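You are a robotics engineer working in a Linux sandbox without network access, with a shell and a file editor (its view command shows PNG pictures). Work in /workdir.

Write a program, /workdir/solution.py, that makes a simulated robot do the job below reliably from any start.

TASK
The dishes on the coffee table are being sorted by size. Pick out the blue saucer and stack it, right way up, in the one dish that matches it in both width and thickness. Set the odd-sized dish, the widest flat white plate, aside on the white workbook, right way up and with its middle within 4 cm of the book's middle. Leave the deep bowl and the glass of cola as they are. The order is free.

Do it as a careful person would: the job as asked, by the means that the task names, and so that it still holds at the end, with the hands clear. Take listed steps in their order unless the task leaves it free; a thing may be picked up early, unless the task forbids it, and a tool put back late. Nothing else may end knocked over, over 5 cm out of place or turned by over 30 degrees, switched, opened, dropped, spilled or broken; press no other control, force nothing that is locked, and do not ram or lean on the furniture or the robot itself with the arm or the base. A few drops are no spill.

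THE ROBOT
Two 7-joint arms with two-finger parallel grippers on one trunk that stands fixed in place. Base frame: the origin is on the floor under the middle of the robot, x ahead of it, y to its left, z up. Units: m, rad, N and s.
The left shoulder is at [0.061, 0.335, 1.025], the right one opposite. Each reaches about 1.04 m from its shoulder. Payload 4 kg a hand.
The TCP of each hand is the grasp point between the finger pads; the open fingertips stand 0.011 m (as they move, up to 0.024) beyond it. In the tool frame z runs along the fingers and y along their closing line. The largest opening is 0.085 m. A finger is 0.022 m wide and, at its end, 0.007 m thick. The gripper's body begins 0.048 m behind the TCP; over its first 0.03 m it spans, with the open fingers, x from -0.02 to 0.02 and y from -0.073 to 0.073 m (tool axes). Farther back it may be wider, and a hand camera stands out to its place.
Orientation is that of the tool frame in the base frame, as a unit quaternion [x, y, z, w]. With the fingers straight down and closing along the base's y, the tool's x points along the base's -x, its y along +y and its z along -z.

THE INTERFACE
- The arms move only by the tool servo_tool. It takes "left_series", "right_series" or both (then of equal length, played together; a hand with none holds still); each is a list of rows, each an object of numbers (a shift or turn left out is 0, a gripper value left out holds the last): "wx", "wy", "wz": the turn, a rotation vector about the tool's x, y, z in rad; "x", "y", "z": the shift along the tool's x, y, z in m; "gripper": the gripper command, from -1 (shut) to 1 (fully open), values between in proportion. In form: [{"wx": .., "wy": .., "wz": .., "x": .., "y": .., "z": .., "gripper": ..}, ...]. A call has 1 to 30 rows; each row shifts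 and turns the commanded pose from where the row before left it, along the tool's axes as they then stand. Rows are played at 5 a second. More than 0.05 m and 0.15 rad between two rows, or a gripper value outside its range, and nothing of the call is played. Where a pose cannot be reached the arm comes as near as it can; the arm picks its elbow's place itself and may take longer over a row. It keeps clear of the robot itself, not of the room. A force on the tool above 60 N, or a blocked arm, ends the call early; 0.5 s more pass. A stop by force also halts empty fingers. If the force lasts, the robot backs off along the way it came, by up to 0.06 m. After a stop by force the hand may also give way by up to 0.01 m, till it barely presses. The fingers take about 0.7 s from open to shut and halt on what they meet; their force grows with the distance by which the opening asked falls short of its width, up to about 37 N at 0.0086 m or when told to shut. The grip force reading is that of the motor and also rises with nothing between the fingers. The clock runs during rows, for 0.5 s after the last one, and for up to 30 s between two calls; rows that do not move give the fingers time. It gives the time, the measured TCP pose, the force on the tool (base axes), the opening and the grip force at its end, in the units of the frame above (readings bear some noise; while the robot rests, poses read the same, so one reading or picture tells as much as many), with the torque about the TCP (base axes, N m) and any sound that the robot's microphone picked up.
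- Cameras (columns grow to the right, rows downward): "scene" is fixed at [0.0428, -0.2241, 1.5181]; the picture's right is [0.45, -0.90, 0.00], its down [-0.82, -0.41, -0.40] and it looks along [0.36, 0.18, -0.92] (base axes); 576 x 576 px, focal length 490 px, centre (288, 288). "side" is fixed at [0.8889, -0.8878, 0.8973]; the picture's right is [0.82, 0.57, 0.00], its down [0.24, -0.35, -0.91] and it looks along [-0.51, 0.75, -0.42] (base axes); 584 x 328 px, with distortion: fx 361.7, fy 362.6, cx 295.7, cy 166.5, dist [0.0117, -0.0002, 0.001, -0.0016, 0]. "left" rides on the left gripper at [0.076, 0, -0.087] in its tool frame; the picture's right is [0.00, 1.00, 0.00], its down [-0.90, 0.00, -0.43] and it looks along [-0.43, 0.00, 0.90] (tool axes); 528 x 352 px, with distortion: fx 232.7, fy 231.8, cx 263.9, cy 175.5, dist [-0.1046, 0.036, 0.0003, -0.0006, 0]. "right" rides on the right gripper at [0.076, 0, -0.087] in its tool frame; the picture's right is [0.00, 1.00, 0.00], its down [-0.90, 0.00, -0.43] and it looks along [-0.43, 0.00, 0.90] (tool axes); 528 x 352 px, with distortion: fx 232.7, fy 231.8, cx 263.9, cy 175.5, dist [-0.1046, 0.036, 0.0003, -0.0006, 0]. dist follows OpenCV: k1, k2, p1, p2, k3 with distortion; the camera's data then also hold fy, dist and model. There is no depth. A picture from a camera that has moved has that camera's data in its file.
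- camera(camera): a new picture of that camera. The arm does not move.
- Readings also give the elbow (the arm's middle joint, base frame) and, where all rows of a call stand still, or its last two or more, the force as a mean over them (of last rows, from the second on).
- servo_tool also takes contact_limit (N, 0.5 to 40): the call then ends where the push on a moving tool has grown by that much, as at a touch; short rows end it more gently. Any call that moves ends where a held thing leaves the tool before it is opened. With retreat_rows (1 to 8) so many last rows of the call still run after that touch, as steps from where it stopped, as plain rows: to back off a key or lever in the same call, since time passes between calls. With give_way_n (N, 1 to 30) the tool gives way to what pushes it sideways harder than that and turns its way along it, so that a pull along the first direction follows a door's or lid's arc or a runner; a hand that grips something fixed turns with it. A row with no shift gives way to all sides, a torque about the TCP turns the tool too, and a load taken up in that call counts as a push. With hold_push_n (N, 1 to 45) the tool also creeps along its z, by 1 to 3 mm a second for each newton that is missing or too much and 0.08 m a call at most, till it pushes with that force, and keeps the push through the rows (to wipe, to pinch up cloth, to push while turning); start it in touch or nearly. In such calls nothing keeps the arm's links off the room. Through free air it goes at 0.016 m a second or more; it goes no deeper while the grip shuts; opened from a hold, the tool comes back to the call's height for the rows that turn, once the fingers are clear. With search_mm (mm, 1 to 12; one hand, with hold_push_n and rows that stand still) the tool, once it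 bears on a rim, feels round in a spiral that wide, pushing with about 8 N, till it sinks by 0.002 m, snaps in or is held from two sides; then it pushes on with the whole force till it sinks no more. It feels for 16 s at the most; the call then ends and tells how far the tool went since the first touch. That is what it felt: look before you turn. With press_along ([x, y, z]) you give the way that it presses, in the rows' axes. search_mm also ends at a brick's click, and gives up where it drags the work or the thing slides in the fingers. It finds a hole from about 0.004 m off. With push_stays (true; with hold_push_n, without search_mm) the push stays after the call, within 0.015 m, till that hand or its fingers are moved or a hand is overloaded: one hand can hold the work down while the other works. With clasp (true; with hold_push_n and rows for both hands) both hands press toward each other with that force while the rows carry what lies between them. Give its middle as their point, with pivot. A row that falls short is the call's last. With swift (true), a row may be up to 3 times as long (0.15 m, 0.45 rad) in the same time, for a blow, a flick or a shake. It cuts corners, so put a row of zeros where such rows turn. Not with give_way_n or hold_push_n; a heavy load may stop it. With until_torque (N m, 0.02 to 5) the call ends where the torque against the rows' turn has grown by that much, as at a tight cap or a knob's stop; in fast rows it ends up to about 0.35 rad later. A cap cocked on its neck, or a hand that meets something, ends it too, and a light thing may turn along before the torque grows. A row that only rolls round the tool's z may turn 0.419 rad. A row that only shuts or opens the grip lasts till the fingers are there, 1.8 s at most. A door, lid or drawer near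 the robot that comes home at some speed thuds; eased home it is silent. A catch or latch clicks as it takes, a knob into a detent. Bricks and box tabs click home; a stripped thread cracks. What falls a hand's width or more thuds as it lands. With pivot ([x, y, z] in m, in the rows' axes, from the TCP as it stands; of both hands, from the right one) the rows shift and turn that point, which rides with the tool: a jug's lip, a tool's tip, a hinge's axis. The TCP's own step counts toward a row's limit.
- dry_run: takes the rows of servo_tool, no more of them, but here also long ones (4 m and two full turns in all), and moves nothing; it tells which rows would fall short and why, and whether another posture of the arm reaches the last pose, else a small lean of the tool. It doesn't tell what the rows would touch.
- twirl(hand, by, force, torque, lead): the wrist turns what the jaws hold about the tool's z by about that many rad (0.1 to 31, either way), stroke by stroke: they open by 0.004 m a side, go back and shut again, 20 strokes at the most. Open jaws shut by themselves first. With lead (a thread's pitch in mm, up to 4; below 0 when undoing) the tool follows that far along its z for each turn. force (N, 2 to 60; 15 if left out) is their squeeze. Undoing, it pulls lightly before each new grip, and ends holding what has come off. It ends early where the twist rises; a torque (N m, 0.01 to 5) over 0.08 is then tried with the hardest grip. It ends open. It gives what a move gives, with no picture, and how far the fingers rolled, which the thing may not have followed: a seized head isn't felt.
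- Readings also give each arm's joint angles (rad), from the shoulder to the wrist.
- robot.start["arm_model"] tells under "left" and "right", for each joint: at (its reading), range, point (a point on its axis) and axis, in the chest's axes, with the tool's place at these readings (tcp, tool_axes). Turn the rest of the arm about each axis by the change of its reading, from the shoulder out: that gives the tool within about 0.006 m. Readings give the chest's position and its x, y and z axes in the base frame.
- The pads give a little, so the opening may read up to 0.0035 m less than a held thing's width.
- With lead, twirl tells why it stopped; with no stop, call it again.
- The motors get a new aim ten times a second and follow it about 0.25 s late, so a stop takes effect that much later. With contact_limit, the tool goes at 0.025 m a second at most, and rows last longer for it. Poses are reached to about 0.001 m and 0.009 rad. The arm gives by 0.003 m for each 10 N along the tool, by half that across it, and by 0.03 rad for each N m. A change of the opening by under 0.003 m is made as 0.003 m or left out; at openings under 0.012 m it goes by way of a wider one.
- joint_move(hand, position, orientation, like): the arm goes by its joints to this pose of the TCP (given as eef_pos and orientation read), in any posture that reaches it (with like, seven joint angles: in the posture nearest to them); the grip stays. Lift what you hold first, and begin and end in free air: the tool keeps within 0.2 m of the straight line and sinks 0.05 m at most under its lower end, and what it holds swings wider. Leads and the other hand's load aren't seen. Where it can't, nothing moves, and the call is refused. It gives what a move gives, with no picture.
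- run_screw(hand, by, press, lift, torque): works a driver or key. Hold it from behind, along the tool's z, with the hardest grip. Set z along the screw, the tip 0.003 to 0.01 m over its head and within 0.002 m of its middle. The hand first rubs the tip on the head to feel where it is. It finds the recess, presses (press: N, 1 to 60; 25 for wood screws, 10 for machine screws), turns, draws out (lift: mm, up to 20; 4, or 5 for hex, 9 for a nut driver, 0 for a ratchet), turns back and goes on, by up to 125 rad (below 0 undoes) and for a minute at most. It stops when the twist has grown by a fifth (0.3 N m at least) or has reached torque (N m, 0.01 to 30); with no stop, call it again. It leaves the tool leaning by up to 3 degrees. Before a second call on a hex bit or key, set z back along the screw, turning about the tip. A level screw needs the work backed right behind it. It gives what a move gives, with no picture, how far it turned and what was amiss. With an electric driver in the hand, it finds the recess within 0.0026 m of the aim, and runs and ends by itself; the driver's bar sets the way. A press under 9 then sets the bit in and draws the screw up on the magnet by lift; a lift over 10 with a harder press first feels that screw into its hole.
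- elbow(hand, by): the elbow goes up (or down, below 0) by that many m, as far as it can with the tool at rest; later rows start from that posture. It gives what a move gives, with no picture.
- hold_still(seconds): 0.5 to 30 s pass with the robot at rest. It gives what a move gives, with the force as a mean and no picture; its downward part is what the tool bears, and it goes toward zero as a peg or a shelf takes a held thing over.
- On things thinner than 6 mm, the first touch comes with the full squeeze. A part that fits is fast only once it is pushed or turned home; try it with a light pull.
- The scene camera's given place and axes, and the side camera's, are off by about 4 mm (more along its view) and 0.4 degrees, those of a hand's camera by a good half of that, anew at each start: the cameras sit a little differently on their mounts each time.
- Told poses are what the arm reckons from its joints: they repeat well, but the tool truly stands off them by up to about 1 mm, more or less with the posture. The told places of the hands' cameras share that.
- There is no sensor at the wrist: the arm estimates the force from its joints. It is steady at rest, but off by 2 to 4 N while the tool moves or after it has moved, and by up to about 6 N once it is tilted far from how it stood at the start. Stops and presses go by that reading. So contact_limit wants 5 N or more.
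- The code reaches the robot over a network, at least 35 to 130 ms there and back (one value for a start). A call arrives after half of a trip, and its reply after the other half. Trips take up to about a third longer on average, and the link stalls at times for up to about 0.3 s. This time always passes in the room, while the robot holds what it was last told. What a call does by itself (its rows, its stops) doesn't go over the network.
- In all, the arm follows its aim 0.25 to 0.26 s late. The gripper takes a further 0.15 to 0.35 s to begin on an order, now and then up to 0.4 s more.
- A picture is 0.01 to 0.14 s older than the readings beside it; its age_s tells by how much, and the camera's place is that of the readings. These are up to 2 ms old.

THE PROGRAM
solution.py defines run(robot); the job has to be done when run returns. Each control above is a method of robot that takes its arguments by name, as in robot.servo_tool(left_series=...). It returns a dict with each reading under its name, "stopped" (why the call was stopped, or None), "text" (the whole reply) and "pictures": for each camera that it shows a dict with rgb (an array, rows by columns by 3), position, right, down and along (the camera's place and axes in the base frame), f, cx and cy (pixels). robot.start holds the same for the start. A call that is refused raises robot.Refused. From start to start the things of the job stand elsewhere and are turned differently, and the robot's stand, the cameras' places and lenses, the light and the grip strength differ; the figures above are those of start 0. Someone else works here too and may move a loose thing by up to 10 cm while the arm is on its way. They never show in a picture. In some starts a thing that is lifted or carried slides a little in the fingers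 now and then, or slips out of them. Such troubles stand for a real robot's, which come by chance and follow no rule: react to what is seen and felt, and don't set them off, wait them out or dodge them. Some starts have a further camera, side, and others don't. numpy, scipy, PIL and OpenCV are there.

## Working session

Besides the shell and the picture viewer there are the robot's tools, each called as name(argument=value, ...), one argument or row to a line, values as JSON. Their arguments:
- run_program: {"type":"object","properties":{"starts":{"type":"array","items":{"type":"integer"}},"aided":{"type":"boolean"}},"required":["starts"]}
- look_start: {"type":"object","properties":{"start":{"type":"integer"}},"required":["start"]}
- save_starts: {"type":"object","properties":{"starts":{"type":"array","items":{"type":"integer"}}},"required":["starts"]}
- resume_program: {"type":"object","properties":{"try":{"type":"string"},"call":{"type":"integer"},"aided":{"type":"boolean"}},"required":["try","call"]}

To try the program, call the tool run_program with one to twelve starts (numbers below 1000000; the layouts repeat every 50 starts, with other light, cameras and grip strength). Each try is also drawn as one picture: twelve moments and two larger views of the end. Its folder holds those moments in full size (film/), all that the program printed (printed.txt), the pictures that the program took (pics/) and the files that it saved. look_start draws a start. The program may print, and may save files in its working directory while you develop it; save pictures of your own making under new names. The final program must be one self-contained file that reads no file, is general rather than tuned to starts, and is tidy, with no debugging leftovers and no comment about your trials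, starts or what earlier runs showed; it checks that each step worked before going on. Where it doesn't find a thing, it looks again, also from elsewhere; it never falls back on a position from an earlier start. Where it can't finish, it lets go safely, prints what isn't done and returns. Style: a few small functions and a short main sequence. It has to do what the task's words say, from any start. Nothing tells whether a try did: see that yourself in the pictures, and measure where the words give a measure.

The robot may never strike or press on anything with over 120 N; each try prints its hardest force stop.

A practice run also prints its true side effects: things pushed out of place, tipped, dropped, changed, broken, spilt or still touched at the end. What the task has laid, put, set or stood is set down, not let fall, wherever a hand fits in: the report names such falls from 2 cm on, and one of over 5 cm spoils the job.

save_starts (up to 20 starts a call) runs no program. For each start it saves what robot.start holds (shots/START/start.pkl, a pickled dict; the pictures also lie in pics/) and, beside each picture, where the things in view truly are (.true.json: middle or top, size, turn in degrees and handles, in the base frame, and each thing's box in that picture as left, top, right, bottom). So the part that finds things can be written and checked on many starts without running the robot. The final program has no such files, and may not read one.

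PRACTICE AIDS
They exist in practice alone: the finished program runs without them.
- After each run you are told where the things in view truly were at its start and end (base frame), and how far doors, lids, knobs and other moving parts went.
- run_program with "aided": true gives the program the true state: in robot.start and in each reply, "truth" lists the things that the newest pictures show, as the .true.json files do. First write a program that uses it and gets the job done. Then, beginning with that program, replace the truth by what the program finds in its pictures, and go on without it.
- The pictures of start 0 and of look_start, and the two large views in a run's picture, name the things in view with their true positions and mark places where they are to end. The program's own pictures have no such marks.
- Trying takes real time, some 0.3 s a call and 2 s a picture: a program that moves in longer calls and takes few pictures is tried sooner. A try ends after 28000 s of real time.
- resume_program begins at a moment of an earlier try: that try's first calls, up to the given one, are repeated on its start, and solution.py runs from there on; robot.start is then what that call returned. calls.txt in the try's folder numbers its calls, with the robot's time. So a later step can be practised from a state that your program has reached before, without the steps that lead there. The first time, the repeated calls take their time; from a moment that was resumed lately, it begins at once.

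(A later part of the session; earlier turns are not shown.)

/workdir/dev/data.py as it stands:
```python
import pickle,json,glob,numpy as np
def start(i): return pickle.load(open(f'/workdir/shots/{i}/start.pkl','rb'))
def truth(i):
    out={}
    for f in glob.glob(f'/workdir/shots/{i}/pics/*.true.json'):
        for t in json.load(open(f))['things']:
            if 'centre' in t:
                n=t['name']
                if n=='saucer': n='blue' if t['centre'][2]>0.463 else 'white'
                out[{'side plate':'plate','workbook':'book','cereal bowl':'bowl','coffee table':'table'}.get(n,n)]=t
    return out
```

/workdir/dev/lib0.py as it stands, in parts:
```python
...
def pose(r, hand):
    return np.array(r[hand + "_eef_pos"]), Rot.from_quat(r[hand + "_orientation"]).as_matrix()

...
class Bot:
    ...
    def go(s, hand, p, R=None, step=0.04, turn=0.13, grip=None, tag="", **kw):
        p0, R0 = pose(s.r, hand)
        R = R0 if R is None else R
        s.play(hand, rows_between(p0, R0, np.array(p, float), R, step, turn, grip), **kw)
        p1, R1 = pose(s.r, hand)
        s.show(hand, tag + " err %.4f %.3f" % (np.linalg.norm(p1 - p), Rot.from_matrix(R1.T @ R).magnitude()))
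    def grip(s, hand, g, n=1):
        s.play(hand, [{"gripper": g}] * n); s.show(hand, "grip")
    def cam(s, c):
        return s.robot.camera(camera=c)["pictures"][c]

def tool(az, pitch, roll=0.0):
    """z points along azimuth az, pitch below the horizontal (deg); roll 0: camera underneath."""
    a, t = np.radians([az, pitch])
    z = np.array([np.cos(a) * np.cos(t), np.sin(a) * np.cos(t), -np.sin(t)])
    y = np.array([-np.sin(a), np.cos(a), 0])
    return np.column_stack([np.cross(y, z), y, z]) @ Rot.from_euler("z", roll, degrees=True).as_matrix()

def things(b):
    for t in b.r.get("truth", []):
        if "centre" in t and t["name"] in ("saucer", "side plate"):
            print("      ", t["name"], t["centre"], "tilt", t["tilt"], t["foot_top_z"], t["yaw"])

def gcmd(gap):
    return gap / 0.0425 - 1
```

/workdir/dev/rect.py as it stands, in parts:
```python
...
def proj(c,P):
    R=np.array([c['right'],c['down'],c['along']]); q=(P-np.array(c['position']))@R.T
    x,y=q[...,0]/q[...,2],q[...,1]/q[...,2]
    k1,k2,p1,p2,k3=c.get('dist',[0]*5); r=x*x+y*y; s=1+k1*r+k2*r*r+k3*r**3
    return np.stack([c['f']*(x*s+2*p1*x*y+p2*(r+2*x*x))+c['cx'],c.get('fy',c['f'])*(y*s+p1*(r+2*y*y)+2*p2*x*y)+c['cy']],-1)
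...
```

View /tmp/a.png

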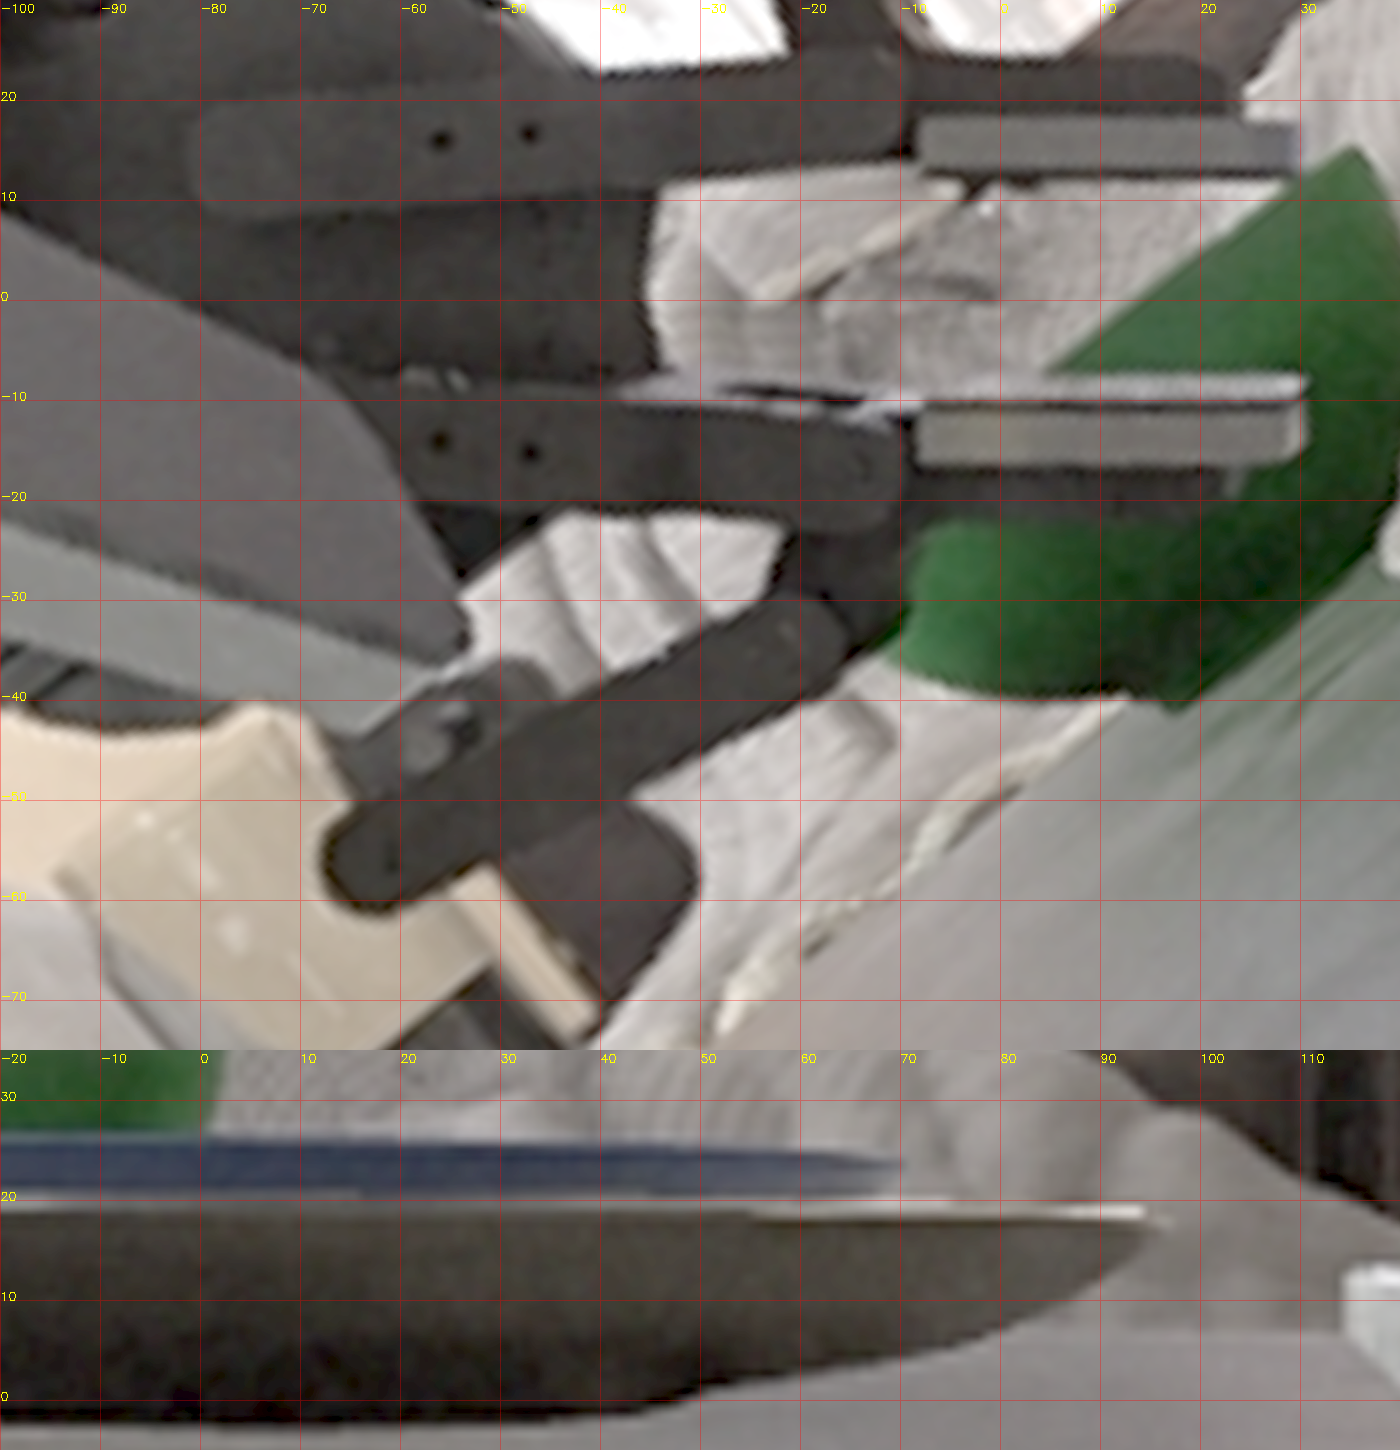

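```bash
cd /workdir/dev; python3 -c "
from data import *; import cv2
for i in range(24,30):
    T=truth(i); t=np.array(T['plate']['centre'][:2])+[.088,.01]; print(i,t,'white',(T['white']['centre'][:2]-t).round(3),'book',(T['book']['centre'][:2]-t).round(3),T['book']['yaw'], list(start(i)['pictures']))
ims=[cv2.resize((255*(start(i)['pictures']['side']['rgb'][:,:,::-1]/255.)**.5).astype('uint8'),None,fx=1.5,fy=1.5) for i in (0,2,5,8,10,4)]
cv2.imwrite('/tmp/a.png',np.vstack([np.hstack(ims[k:k+2]) for k in (0,2,4)]))
"
```

```text
24 [ 0.588 -0.073] white [-0.005  0.316] book [ 0.019 -0.349] 55.0 ['scene', 'right', 'left', 'side']
25 [ 0.46 -0.02] white [-0.065  0.204] book [ 0.001 -0.365] 176.0 ['scene', 'right', 'left', 'side']
26 [ 0.588 -0.267] white [-0.153  0.276] book [ 0.066 -0.339] 43.0 ['scene', 'right', 'left', 'side']
27 [ 0.556 -0.02 ] white [-0.089  0.279] book [ 0.051 -0.324] -2.0 ['scene', 'right', 'left', 'side']
28 [ 0.638 -0.069] white [0.004 0.338] book [ 0.033 -0.277] 174.0 ['scene', 'right', 'left', 'side']
29 [ 0.415 -0.02 ] white [-0.064  0.321] book [-0.067 -0.3  ] -175.0 ['scene', 'right', 'left', 'side']
```

View /tmp/a.png

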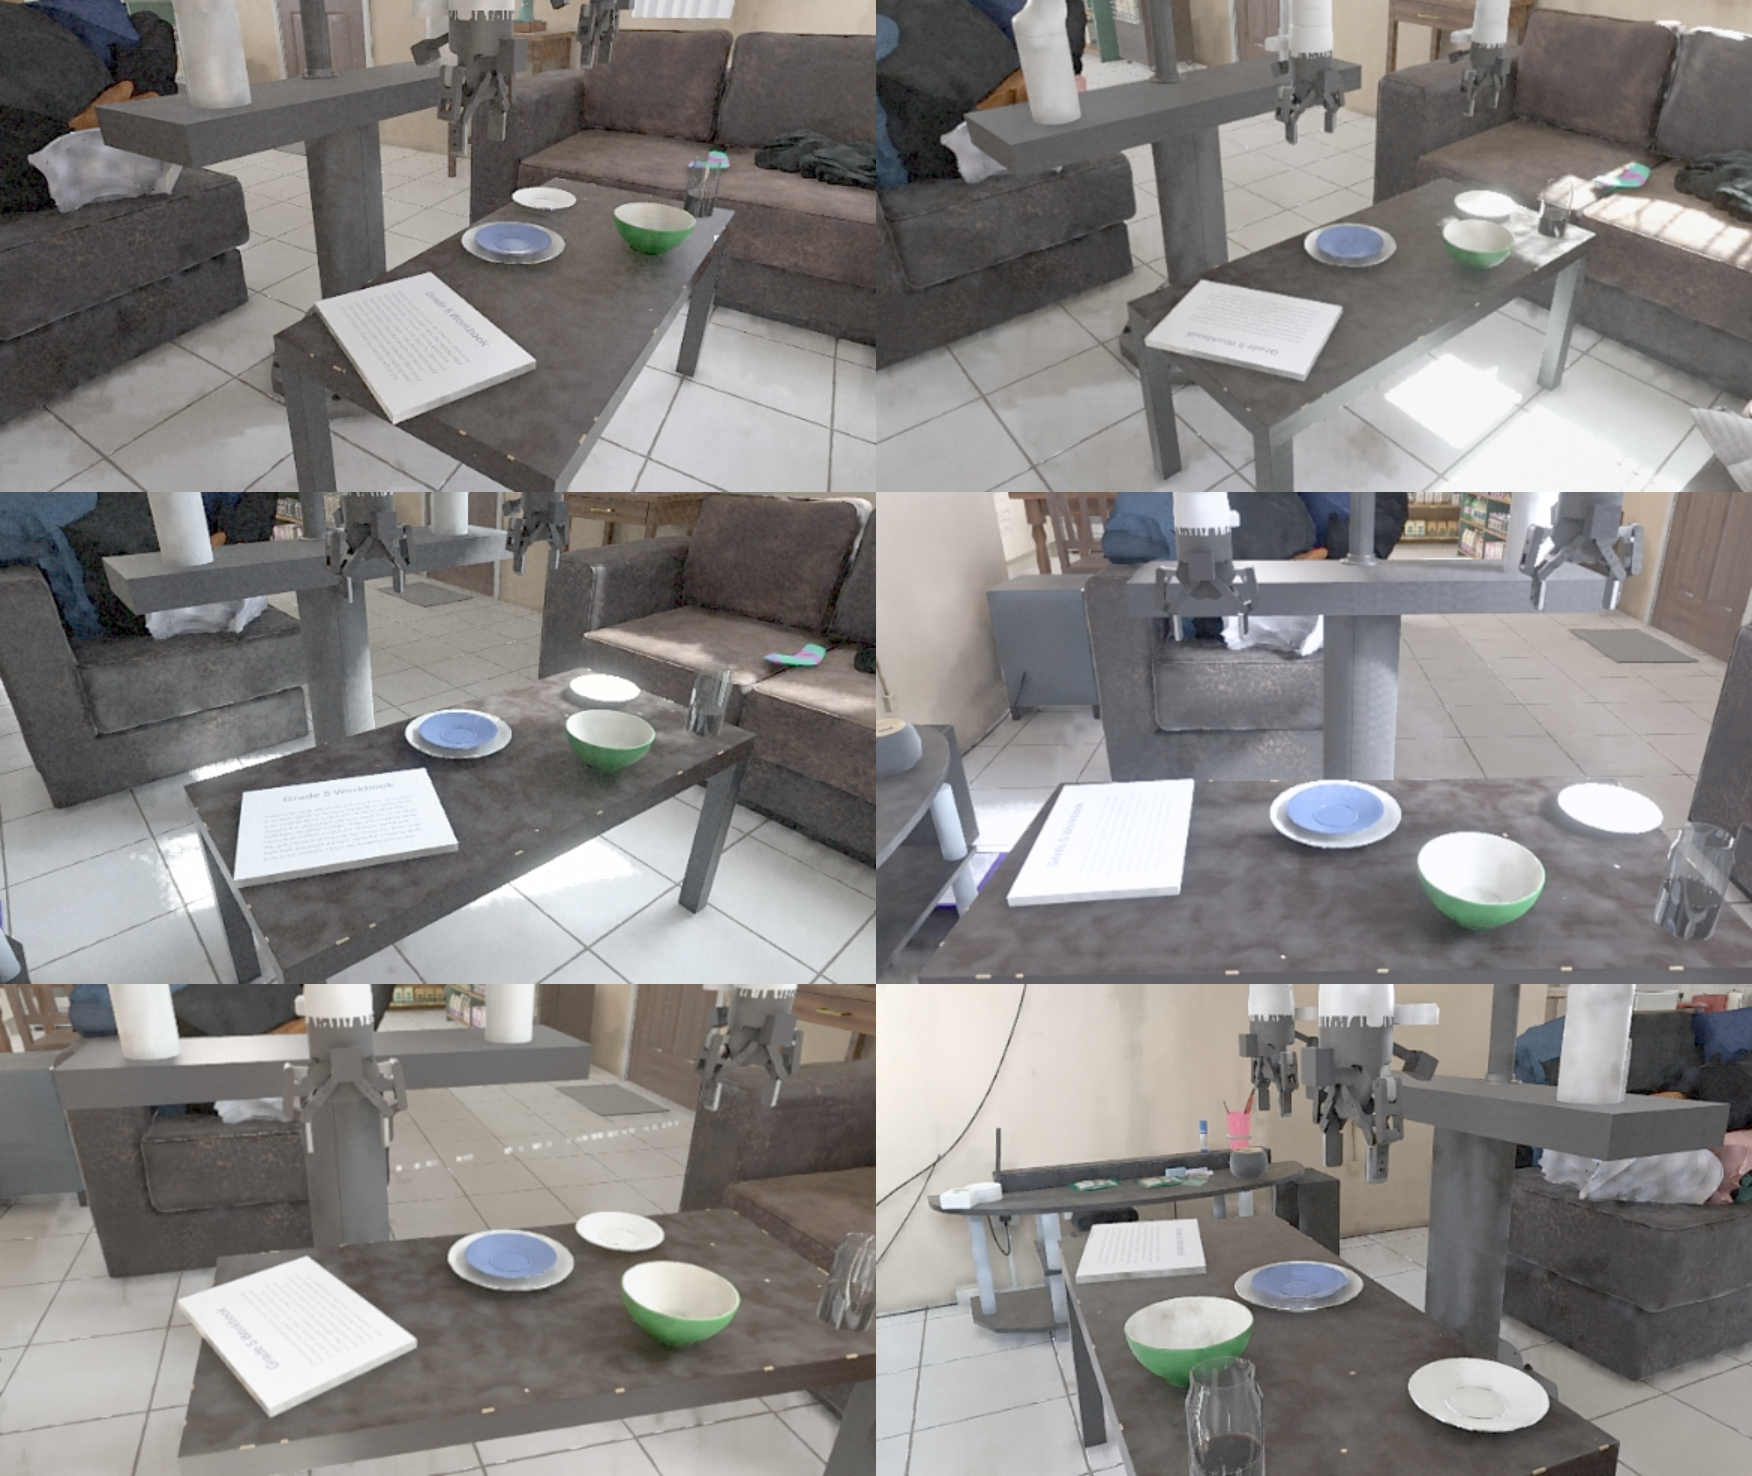

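```bash
cd /workdir/dev; cat > tri.py <<'EOF'
from data import *; from rect import proj
from scipy.optimize import least_squares
off={0:(0,0),2:(876,0),5:(0,492),8:(876,492),10:(0,984),4:(876,984)}
def tri(obs,rel):
    cams={i:start(i)['pictures']['side'] for i in obs}
    sh={i:(np.r_[truth(i)['table']['centre'][:2],0] if rel else np.zeros(3)) for i in obs}
    f=lambda P:np.concatenate([proj(cams[i],P+sh[i])-(np.array(obs[i])-off[i])/1.5 for i in obs])
    r=least_squares(f,[0,0,.6]); print(r.x.round(3),np.abs(r.fun).max().round(1))
print('beam'); tri({0:(186,125),2:(1005,147),5:(130,583),10:(57,1072),8:(1126,585)},0)
tri({0:(191,167),2:(1007,173),5:(135,614),10:(66,1109),8:(1130,615)},0)
tri({10:(590,1044),4:(1610,1112),5:(505,536)},0); tri({0:(97,108),2:(965,113),5:(103,558)},0)
print('armrest front top inner/outer'); tri({2:(1424,92),5:(598,566),10:(742,1095)},1); tri({2:(1381,80),5:(548,552),10:(695,1068)},1)
print('seat'); tri({0:(520,162),2:(1421,157),5:(585,636),10:(727,1185)},1)
EOF
python3 tri.py
```

```text
beam
[ 0.15  -0.461  0.733] 2.7
[ 0.142 -0.464  0.674] 3.9
[0.15  0.454 0.739] 4.6
[-0.09  -0.462  0.736] 2.7
armrest front top inner/outer
[-0.288  0.525  0.663] 10.0
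[-0.465  0.535  0.672] 8.2
seat
[-0.38   0.616  0.433] 9.7
```

```bash
cd /workdir/dev; cat > kin.py <<'EOF'
from data import *; from lib0 import *
def fk(m,q):
    R=np.eye(3); t=np.array([0,0,1.0248]); P=[];A=[]
    for p,a,d in zip(np.array(m['point']),np.array(m['axis']),q-np.array(m['at'])):
        a=a/np.linalg.norm(a); P.append(R@p+t); A.append(R@a)
        Q=Rot.from_rotvec(a*d).as_matrix(); t=t+R@(p-Q@p); R=R@Q
    return R@m['tcp']+t,R@np.array(m['tool_axes']).T,np.array(P),np.array(A)
def ik(m,q,p,R,n=20):
    lo,hi=np.array(m['range']).T
    for _ in range(n):
        p0,R0,P,A=fk(m,q); e=np.r_[p-p0,Rot.from_matrix(R@R0.T).as_rotvec()]
        if np.abs(e).max()<1e-4: break
        J=np.vstack([np.cross(A,p0-P).T,A.T])
        q=np.clip(q+J.T@np.linalg.solve(J@J.T+1e-4*np.eye(6),e),lo,hi)
    return q
def follow(m,q,p,R):
    p0,R0,_,_=fk(m,q); w=Rot.from_matrix(R0.T@R).as_rotvec()
    for s in np.linspace(0,1,20)[1:]: q=ik(m,q,p0+s*(p-p0),R0@Rot.from_rotvec(w*s).as_matrix())
    return q
if __name__=='__main__':
    s=start(23); m=s['arm_model']['left']; q=np.array(m['at']); print(q)
    for p in ([0.6363,0.0355,0.618],[0.6368,0.0278,0.5133],[0.6353,-0.0021,0.4908],[0.6362,-0.0041,0.5578]):
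        q=follow(m,q,np.array(p),tool(-90,40,-90)); print(q.round(3),fk(m,q)[2][3].round(3))
    m=s['arm_model']['right']; q=np.array(m['at']); print(q)
    for p,R in (([0.5,-.15,.7],tool(20,60)),([0.5239,-0.1215,0.5996],tool(20,25)),([0.5046,-0.1275,0.4956],tool(20,25))):
        q=follow(m,q,np.array(p),R); print(q.round(3),fk(m,q)[2][3].round(3))
EOF
python3 kin.py
```

```text
[ 0.14259  0.96621 -0.33022  1.69995  0.52395  0.56374  2.35201]
[-0.346  1.736 -1.097  1.147  0.478  0.636  3.054] [0.448 0.479 0.961]
[-0.3    2.044 -1.373  0.901  0.849  0.762  3.054] [0.417 0.451 0.839]
[-0.218  2.11  -1.472  0.814  0.93   0.773  3.054] [0.413 0.42  0.814]
[-0.278  1.993 -1.416  0.998  0.954  0.741  2.881] [0.429 0.446 0.858]
[-0.22724  0.7573  -0.53163  1.95075  0.65258  0.61104  2.40314]
[ 0.826  0.997  0.576  2.282  0.556 -0.687  2.331] [ 0.306 -0.073  1.25 ]
[ 0.977  1.755  0.396  2.124 -0.392 -1.595  2.43 ] [0.296 0.009 0.946]
[ 0.98   1.977  0.309  1.86  -0.5   -1.564  2.495] [ 0.28  -0.013  0.857]
```

```bash
cd /workdir; cat > dev/e3.py <<'EOF'
def frame(az, th, side):
    R = tool(az, th, 90 * side)
    z = R[:, 2]; u = np.array([np.cos(np.radians(az)), np.sin(np.radians(az)), 0])
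    up = np.cross(np.cross(z, [0, 0, 1]), z); up /= np.linalg.norm(up)
    return R, z, u, up
def run(robot):
    b = Bot(robot)
    b.go("right", [0.5, -0.45, 0.8])
    gap = 0.016
    for th in (90, 70, 60, 50, 45, 40, 35, 30, 27, 24, 20):
        R, z, u, up = frame(-10, min(th, 89.9), -1)
        tip = np.array([0.70, 0.08, 0.45])
        tcp = tip - 0.024 * z + up * gap / 2
        b.go("left", tcp + [0, 0, 0.03], R, grip=gcmd(gap))
        b.go("left", tcp + [0, 0, -0.005], R, step=0.002, contact_limit=5)
        b.r = robot.hold_still(seconds=0.5)
        p, R1 = pose(b.r, "left"); z1 = R1[:, 2]; g = b.r["left_finger_gap"]
        up1 = R1[:, 1] * np.sign(R1[:, 1] @ up)
        print("RES pitch %.1f tip-top z %.1f gap %.1f F %s" % (np.degrees(np.arcsin(-z1[2])), 1000 * ((p + 0.024 * z1 - up1 * g / 2)[2] - 0.45), g * 1000, b.r["left_ft_force"]))
        b.go("left", tcp + [0, 0, 0.035], R)
        print("    free F", b.r["left_ft_force"])
EOF
cat dev/lib0.py dev/e3.py > solution.py
```

```text
(no output)
```

run_program(
  starts=[23],
  aided=true,
)

```text
start 23: the program ran to its end; ended at 76 s after 45 calls; force stops 0; side effects: none; picture: runs/005_start23/film.png
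truly, at the start (base frame, m): saucer middle [0.636, -0.08, 0.466], turned -90.0 degrees; saucer top [0.62, 0.221, 0.456], turned -31.0 degrees; side plate middle [0.636, -0.08, 0.46], turned -90.0 degrees; workbook middle [0.756, -0.32, 0.457], turned -5.0 degrees; saucer middle [0.62, 0.221, 0.46], turned -31.0 degrees; cereal bowl middle [0.856, 0.08, 0.484], turned -90.0 degrees; coffee table middle [0.724, -0.07, 0.225], turned -92.0 degrees; glass middle [0.897, 0.321, 0.515], turned -90.0 degrees
truly, at the end (base frame, m): saucer middle [0.636, -0.08, 0.466], turned -90.0 degrees; saucer top [0.62, 0.221, 0.456], turned -31.0 degrees; side plate middle [0.636, -0.08, 0.46], turned -90.0 degrees; workbook middle [0.756, -0.32, 0.457], turned -5.0 degrees; saucer middle [0.62, 0.221, 0.46], turned -31.0 degrees; cereal bowl middle [0.856, 0.08, 0.484], turned -90.0 degrees; coffee table middle [0.724, -0.07, 0.225], turned -92.0 degrees; glass middle [0.897, 0.321, 0.515], turned -90.0 degrees
0009 0.004 left t 61.2 p [0.6819 0.0829 0.4987] z [ 0.879 -0.154 -0.451] F [-1.7, -0.1, 1.9] T [-0.07, 0.09, -0.12] gap 0.0164 gf 0.0 q [0.895, 1.824, 0.494, 1.449, -0.515, -0.922, 1.016] None
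 err 0.0140 0.001 left t 64.4 p [0.682  0.0827 0.477 ] z [ 0.878 -0.155 -0.453] F [-2.5, 1.0, 2.8] T [-0.21, 0.2, -0.14] gap 0.0164 gf 0.2 q [0.89, 1.871, 0.492, 1.384, -0.541, -0.906, 1.033] stopped in row 13 (left hand): the force on the tool changed by as much as was asked; the commanded pose now lies on the row's line, as far along as the tool got
RES pitch 26.8 tip-top z 9.0 gap 16.4 F [-2.5, 0.8, 3.0]
 err 0.0018 0.003 left t 66.2 p [0.6816 0.0846 0.5028] z [ 0.877 -0.152 -0.456] F [-2.2, 1.9, 1.9] T [-0.11, 0.16, -0.26] gap 0.0164 gf 0.0 q [0.895, 1.812, 0.497, 1.466, -0.501, -0.92, 1.007] None
    free F [-2.2, 1.9, 1.9]
 err 0.0015 0.003 left t 67.1 p [0.6827 0.0822 0.4973] z [ 0.899 -0.159 -0.409] F [-0.9, 0.8, 1.0] T [-0.07, 0.17, -0.1] gap 0.0164 gf 0.0 q [0.908, 1.862, 0.501, 1.421, -0.569, -0.96, 1.025] None
 err 0.0193 0.003 left t 69.8 p [0.6819 0.0825 0.4814] z [ 0.899 -0.159 -0.409] F [-3.3, 0.5, 2.5] T [0.0, 0.12, 0.02] gap 0.0164 gf 0.0 q [0.904, 1.897, 0.497, 1.374, -0.59, -0.949, 1.04] stopped in row 11 (left hand): the force on the tool changed by as much as was asked; the commanded pose now lies on the row's line, as far along as the tool got
RES pitch 24.1 tip-top z 14.0 gap 16.4 F [-3.4, 0.5, 2.5]
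 err 0.0012 0.004 left t 71.6 p [0.6809 0.083  0.5012] z [ 0.898 -0.158 -0.41 ] F [-2.0, 1.0, 1.8] T [-0.02, 0.23, -0.25] gap 0.0164 gf 0.0 q [0.913, 1.852, 0.501, 1.44, -0.564, -0.963, 1.018] None
    free F [-2.0, 1.0, 1.8]
 err 0.0015 0.005 left t 72.3 p [0.6812 0.0835 0.497 ] z [ 0.927 -0.163 -0.337] F [-2.7, 0.5, 2.8] T [-0.02, 0.18, -0.12] gap 0.0164 gf 0.1 q [0.925, 1.918, 0.504, 1.382, -0.656, -1.025, 1.049] None
 err 0.0265 0.002 left t 74.5 p [0.6809 0.0831 0.4872] z [ 0.926 -0.164 -0.341] F [-2.4, 1.0, 3.2] T [-0.03, 0.22, -0.17] gap 0.0164 gf 0.1 q [0.922, 1.937, 0.503, 1.353, -0.667, -1.016, 1.061] stopped in row 8 (left hand): the force on the tool changed by as much as was asked; the commanded pose now lies on the row's line, as far along as the tool got
RES pitch 19.9 tip-top z 21.4 gap 16.4 F [-2.3, 0.9, 3.3]
 err 0.0008 0.005 left t 76.3 p [0.6802 0.0842 0.5009] z [ 0.926 -0.166 -0.338] F [-1.5, 1.1, 2.3] T [0.03, 0.25, -0.32] gap 0.0164 gf 0.2 q [0.929, 1.908, 0.504, 1.398, -0.651, -1.028, 1.042] None
    free F [-1.5, 1.1, 2.3]
```

```bash
cd /workdir; d=$(ls -d runs/*|tail -1); grep -E 'RES|free' $d/printed.txt; head -12 $d/printed.txt
```

```text
RES pitch 89.8 tip-top z 0.3 gap 16.4 F [0.4, -0.1, 0.2]
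    free F [-0.1, 0.1, 1.0]
RES pitch 69.9 tip-top z 1.5 gap 16.4 F [-0.3, -0.3, 2.1]
    free F [-1.1, 0.4, 1.9]
RES pitch 60.1 tip-top z 2.7 gap 16.4 F [-0.9, -0.3, 2.0]
    free F [-1.3, -0.7, 0.9]
RES pitch 50.2 tip-top z 3.4 gap 16.4 F [-2.2, 0.2, 1.0]
    free F [-0.5, 0.0, 1.6]
RES pitch 45.3 tip-top z 3.8 gap 16.1 F [-2.0, 0.9, 2.7]
    free F [-0.7, -0.4, 2.2]
RES pitch 40.1 tip-top z 4.8 gap 16.1 F [-1.5, 0.3, 2.2]
    free F [-1.6, 0.1, 1.4]
RES pitch 35.1 tip-top z 5.8 gap 16.1 F [-1.9, 1.2, 2.3]
    free F [-1.5, 0.8, 0.7]
RES pitch 29.9 tip-top z 7.0 gap 16.1 F [-1.6, 0.9, 4.0]
    free F [-1.9, 0.7, 1.9]
RES pitch 26.8 tip-top z 9.0 gap 16.4 F [-2.5, 0.8, 3.0]
    free F [-2.2, 1.9, 1.9]
RES pitch 24.1 tip-top z 14.0 gap 16.4 F [-3.4, 0.5, 2.5]
    free F [-2.0, 1.0, 1.8]
RES pitch 19.9 tip-top z 21.4 gap 16.4 F [-2.3, 0.9, 3.3]
    free F [-1.5, 1.1, 2.3]
 err 0.0010 0.004 right t 1.6 p [ 0.4992 -0.4506  0.7997] z [-0.002  0.004 -1.   ] F [0.1, 1.0, -0.9] T [-0.05, 0.12, -0.05] gap 0.0851 gf 0.0 q [-0.682, 0.78, -0.642, 1.784, 0.627, 0.796, 2.862] None
 err 0.0006 0.003 left t 4.4 p [0.7075 0.0781 0.5042] z [-0.002 -0.001 -1.   ] F [0.2, -0.1, 0.1] T [-0.1, 0.07, -0.02] gap 0.0164 gf 0.0 q [0.358, 1.735, -0.079, 0.311, 0.086, 1.098, 1.361] None
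 err 0.0051 0.003 left t 8.6 p [0.7077 0.0787 0.4741] z [ 0.001 -0.002 -1.   ] F [-0.3, 0.3, 1.5] T [-0.04, -0.03, 0.04] gap 0.0164 gf 0.2 q [0.367, 1.895, -0.077, 0.028, 0.077, 1.218, 1.379] stopped in row 18 (left hand): the force on the tool changed by as much as was asked; the commanded pose now lies on the row's line, as far along as the tool got
RES pitch 89.8 tip-top z 0.3 gap 16.4 F [0.4, -0.1, 0.2]
 err 0.0009 0.003 left t 10.7 p [0.7072 0.079  0.5086] z [ 0.001 -0.002 -1.   ] F [-0.1, 0.1, 1.0] T [-0.08, -0.08, 0.03] gap 0.0164 gf 0.0 q [0.356, 1.71, -0.077, 0.354, 0.086, 1.075, 1.361] None
    free F [-0.1, 0.1, 1.0]
 err 0.0006 0.005 left t 12.2 p [0.6999 0.0801 0.5051] z [ 0.34  -0.059 -0.939] F [0.3, 0.3, 1.1] T [-0.06, 0.04, -0.11] gap 0.0164 gf 0.1 q [0.436, 1.477, 0.063, 1.117, 0.14, 0.209, 1.168] None
 err 0.0066 0.003 left t 16.1 p [0.6989 0.0805 0.4769] z [ 0.338 -0.058 -0.939] F [-0.3, -0.3, 2.1] T [0.01, -0.12, 0.04] gap 0.0164 gf 0.1 q [0.436, 1.539, 0.065, 1.061, 0.143, 0.206, 1.162] stopped in row 17 (left hand): the force on the tool changed by as much as was asked; the commanded pose now lies on the row's line, as far along as the tool got
RES pitch 69.9 tip-top z 1.5 gap 16.4 F [-0.3, -0.3, 2.1]
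 err 0.0004 0.005 left t 18.7 p [0.6994 0.0797 0.5104] z [ 0.336 -0.061 -0.94 ] F [-1.1, 0.4, 1.9] T [-0.14, -0.17, -0.02] gap 0.0164 gf 0.0 q [0.433, 1.464, 0.054, 1.126, 0.154, 0.216, 1.169] None
    free F [-1.1, 0.4, 1.9]
 err 0.0009 0.005 left t 20.4 p [0.6957 0.0803 0.505 ] z [ 0.491 -0.082 -0.867] F [-1.4, 0.3, 0.8] T [-0.17, -0.25, -0.17] gap 0.0164 gf 0.0 q [0.555, 1.478, 0.218, 1.302, 0.093, -0.119, 1.059] None
```

```bash
cd /workdir; cat >> dev/lib0.py <<'EOF'

def frame(az, th, side):
    R = tool(az, th, 90 * side)
    z = R[:, 2]; u = np.array([np.cos(np.radians(az)), np.sin(np.radians(az)), 0])
    up = np.cross(np.cross(z, [0, 0, 1]), z); up /= np.linalg.norm(up)
    return R, z, u, up
Z = np.array([0, 0, 1.0])
def get(b, name, k=0):
    return [t for t in b.r["truth"] if t["name"] == name and "centre" in t][k]
EOF
cat > dev/e4.py <<'EOF'
def run(robot):
    b = Bot(robot)
    c = np.array([0.636, -0.08, 0.45]); w = np.array([0.62, 0.221, 0.45])
    b.go("right", [0.5, -0.45, 0.8])
    gap = 0.018
    R, z, u, up = frame(-45, 45, -1)
    at = lambda r, h: c - u * r / 1000 + Z * h / 1000 - 0.024 * z + up * gap / 2
    b.go("left", at(110, 100), R, grip=gcmd(gap)); b.cam("scene")
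    b.go("left", at(82, 26), R)
    for r, h in ((74, 18), (68, 16.5), (62, 14.5), (57, 13), (53, 12.5), (50, 12.2)):
        b.go("left", at(r, h), R, step=0.003, tag=str((r, h))); things(b)
    b.cam("left")
    b.grip("left", -1); things(b)
    b.go("left", at(50, 40), R, step=0.005); things(b)
    b.go("left", at(50, 90), R, step=0.01); things(b)
    b.cam("left"); things(b)
    t = get(b, "saucer"); p, Rm = pose(b.r, "left")
    off = Rm.T @ (np.array(t["centre"]) - p); print("off", off)
    R2, z2, u2, up2 = frame(0, 31, -1)
    b.go("left", w + Z * 0.06 - R2 @ off, R2, step=0.02, turn=0.08); things(b); b.cam("left")
    p = w + Z * 0.03 - R2 @ off
    tipz = lambda p, g: (p + 0.024 * z2 - up2 * g / 2)[2] - 0.45
    print("tip", tipz(p, 0.014))
    b.go("left", p, R2, step=0.005); things(b)
    p = p + Z * (0.028 - tipz(p, 0.014))
    b.go("left", p, R2, step=0.003); things(b); b.cam("left")
    b.grip("left", gcmd(0.014)); things(b); b.cam("left")
    b.go("left", p - u2 * 0.012, R2, step=0.003); things(b)
    b.go("left", p - u2 * 0.03, R2, step=0.003); things(b); b.cam("left")
    b.go("left", p - u2 * 0.05 + Z * 0.08, R2); things(b)
    c = np.array(get(b, "side plate")["centre"]) - Z * 0.01
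    for r in (10, 30, 40, 45, 50, 55, 60, 65, 70):
        b.go("left", at(r, 35), R, grip=gcmd(gap))
        h = 9 + max(0, r - 40) * 0.35 + 8
        while h > 5:
            b.go("left", at(r, h), R, step=0.01)
            t = get(b, "side plate"); F = b.r["left_ft_force"][2]
            p, R1 = pose(b.r, "left"); tip = p + 0.024 * R1[:, 2] - R1[:, 1] * np.sign(R1[:, 1] @ up) * b.r["left_finger_gap"] / 2
            print("RES", r, "%.1f" % (1000 * (tip[2] - 0.45)), F, t["tilt"], t["foot_top_z"], t["centre"])
            if F > 8 or t["tilt"] >= 2: break
            h -= 1
EOF
cat dev/lib0.py dev/e4.py > solution.py
```

```text
(no output)
```

run_program(
  starts=[23],
  aided=true,
)

```text
start 23: the program ran to its end; ended at 146 s after 170 calls; force stops 0; side effects: side plate is still touched; picture: runs/006_start23/film.png
truly, at the start (base frame, m): saucer middle [0.636, -0.08, 0.466], turned -90.0 degrees; saucer top [0.62, 0.221, 0.456], turned -31.0 degrees; side plate middle [0.636, -0.08, 0.46], turned -90.0 degrees; workbook middle [0.756, -0.32, 0.457], turned -5.0 degrees; saucer middle [0.62, 0.221, 0.46], turned -31.0 degrees; cereal bowl middle [0.856, 0.08, 0.484], turned -90.0 degrees; coffee table middle [0.724, -0.07, 0.225], turned -92.0 degrees; glass middle [0.897, 0.321, 0.515], turned -90.0 degrees
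truly, at the end (base frame, m): saucer middle [0.616, 0.222, 0.466], turned -47.0 degrees; saucer top [0.62, 0.221, 0.456], turned -31.0 degrees; side plate middle [0.633, -0.078, 0.461], turned -89.0 degrees; workbook middle [0.756, -0.32, 0.457], turned -5.0 degrees; coffee table middle [0.724, -0.07, 0.225], turned -92.0 degrees; saucer middle [0.62, 0.221, 0.46], turned -31.0 degrees; cereal bowl middle [0.856, 0.08, 0.484], turned -90.0 degrees
 z [ 0.503 -0.497 -0.707] F [0.0, 0.6, 0.1] T [-0.28, -0.07, -0.15] gap 0.0178 gf 0.0 q [0.286, 1.606, -0.284, 1.585, 0.195, -0.735, 1.991] None
RES 70 20.1 0.1 0 [0.45, 0.47] [0.633, -0.078, 0.46]
 err 0.0003 0.004 left t 140.3 p [ 0.5788 -0.023   0.4916] z [ 0.499 -0.503 -0.706] F [-0.8, 0.4, -0.1] T [-0.23, -0.21, 0.02] gap 0.0178 gf 0.2 q [0.278, 1.613, -0.288, 1.581, 0.209, -0.733, 1.986] None
RES 70 18.4 -0.1 0 [0.45, 0.47] [0.633, -0.078, 0.46]
 err 0.0003 0.004 left t 141.1 p [ 0.5788 -0.0229  0.4907] z [ 0.499 -0.503 -0.706] F [-0.9, 0.2, -0.1] T [-0.2, -0.21, 0.05] gap 0.0178 gf 0.0 q [0.278, 1.614, -0.288, 1.58, 0.209, -0.733, 1.984] None
RES 70 17.5 -0.1 0 [0.45, 0.47] [0.633, -0.078, 0.46]
 err 0.0007 0.005 left t 141.8 p [ 0.5795 -0.0227  0.4902] z [ 0.503 -0.497 -0.707] F [-0.1, 0.3, 0.0] T [-0.2, -0.13, -0.07] gap 0.0178 gf 0.1 q [0.286, 1.613, -0.283, 1.578, 0.199, -0.735, 1.99] None
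RES 70 16.9 0.0 0 [0.45, 0.47] [0.633, -0.078, 0.46]
 err 0.0005 0.008 left t 142.6 p [ 0.5791 -0.0234  0.4892] z [ 0.499 -0.494 -0.712] F [1.5, 0.2, 1.9] T [-0.24, -0.08, -0.01] gap 0.0175 gf 0.1 q [0.29, 1.613, -0.281, 1.574, 0.194, -0.726, 1.988] None
RES 70 16.0 1.9 0 [0.45, 0.47] [0.633, -0.078, 0.46]
 err 0.0011 0.006 left t 143.3 p [ 0.5786 -0.0231  0.4888] z [ 0.497 -0.502 -0.708] F [0.0, 1.8, 4.5] T [-0.25, -0.04, -0.08] gap 0.0175 gf 0.0 q [0.267, 1.621, -0.304, 1.574, 0.202, -0.724, 2.009] None
RES 70 15.6 4.5 0 [0.45, 0.47] [0.633, -0.078, 0.46]
 err 0.0005 0.006 left t 144.1 p [ 0.5785 -0.0232  0.4869] z [ 0.505 -0.5   -0.704] F [-0.6, 2.2, 6.0] T [-0.21, -0.02, -0.09] gap 0.0178 gf 0.1 q [0.272, 1.628, -0.3, 1.573, 0.201, -0.742, 2.012] None
RES 70 13.7 6.0 0 [0.45, 0.47] [0.633, -0.078, 0.46]
 err 0.0006 0.003 left t 144.8 p [ 0.5786 -0.0231  0.4863] z [ 0.497 -0.5   -0.709] F [-0.8, 1.0, 6.5] T [-0.19, 0.03, -0.04] gap 0.0178 gf 0.1 q [0.271, 1.627, -0.3, 1.569, 0.201, -0.726, 2.009] None
RES 70 13.0 6.5 0 [0.45, 0.47] [0.633, -0.078, 0.46]
 err 0.0007 0.004 left t 145.6 p [ 0.579  -0.0232  0.4855] z [ 0.497 -0.499 -0.71 ] F [-1.2, 1.4, 6.6] T [-0.26, 0.05, -0.04] gap 0.0178 gf 0.1 q [0.271, 1.628, -0.3, 1.566, 0.202, -0.724, 2.007] None
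RES 70 12.2 6.6 0 [0.45, 0.471] [0.633, -0.078, 0.46]
 err 0.0004 0.005 left t 146.3 p [ 0.5792 -0.0228  0.4836] z [ 0.502 -0.503 -0.703] F [-0.5, 1.3, 7.1] T [-0.15, 0.09, -0.06] gap 0.0185 gf 0.1 q [0.267, 1.637, -0.302, 1.56, 0.215, -0.733, 2.005] None
RES 70 10.1 7.1 2 [0.447, 0.476] [0.633, -0.078, 0.462]
```

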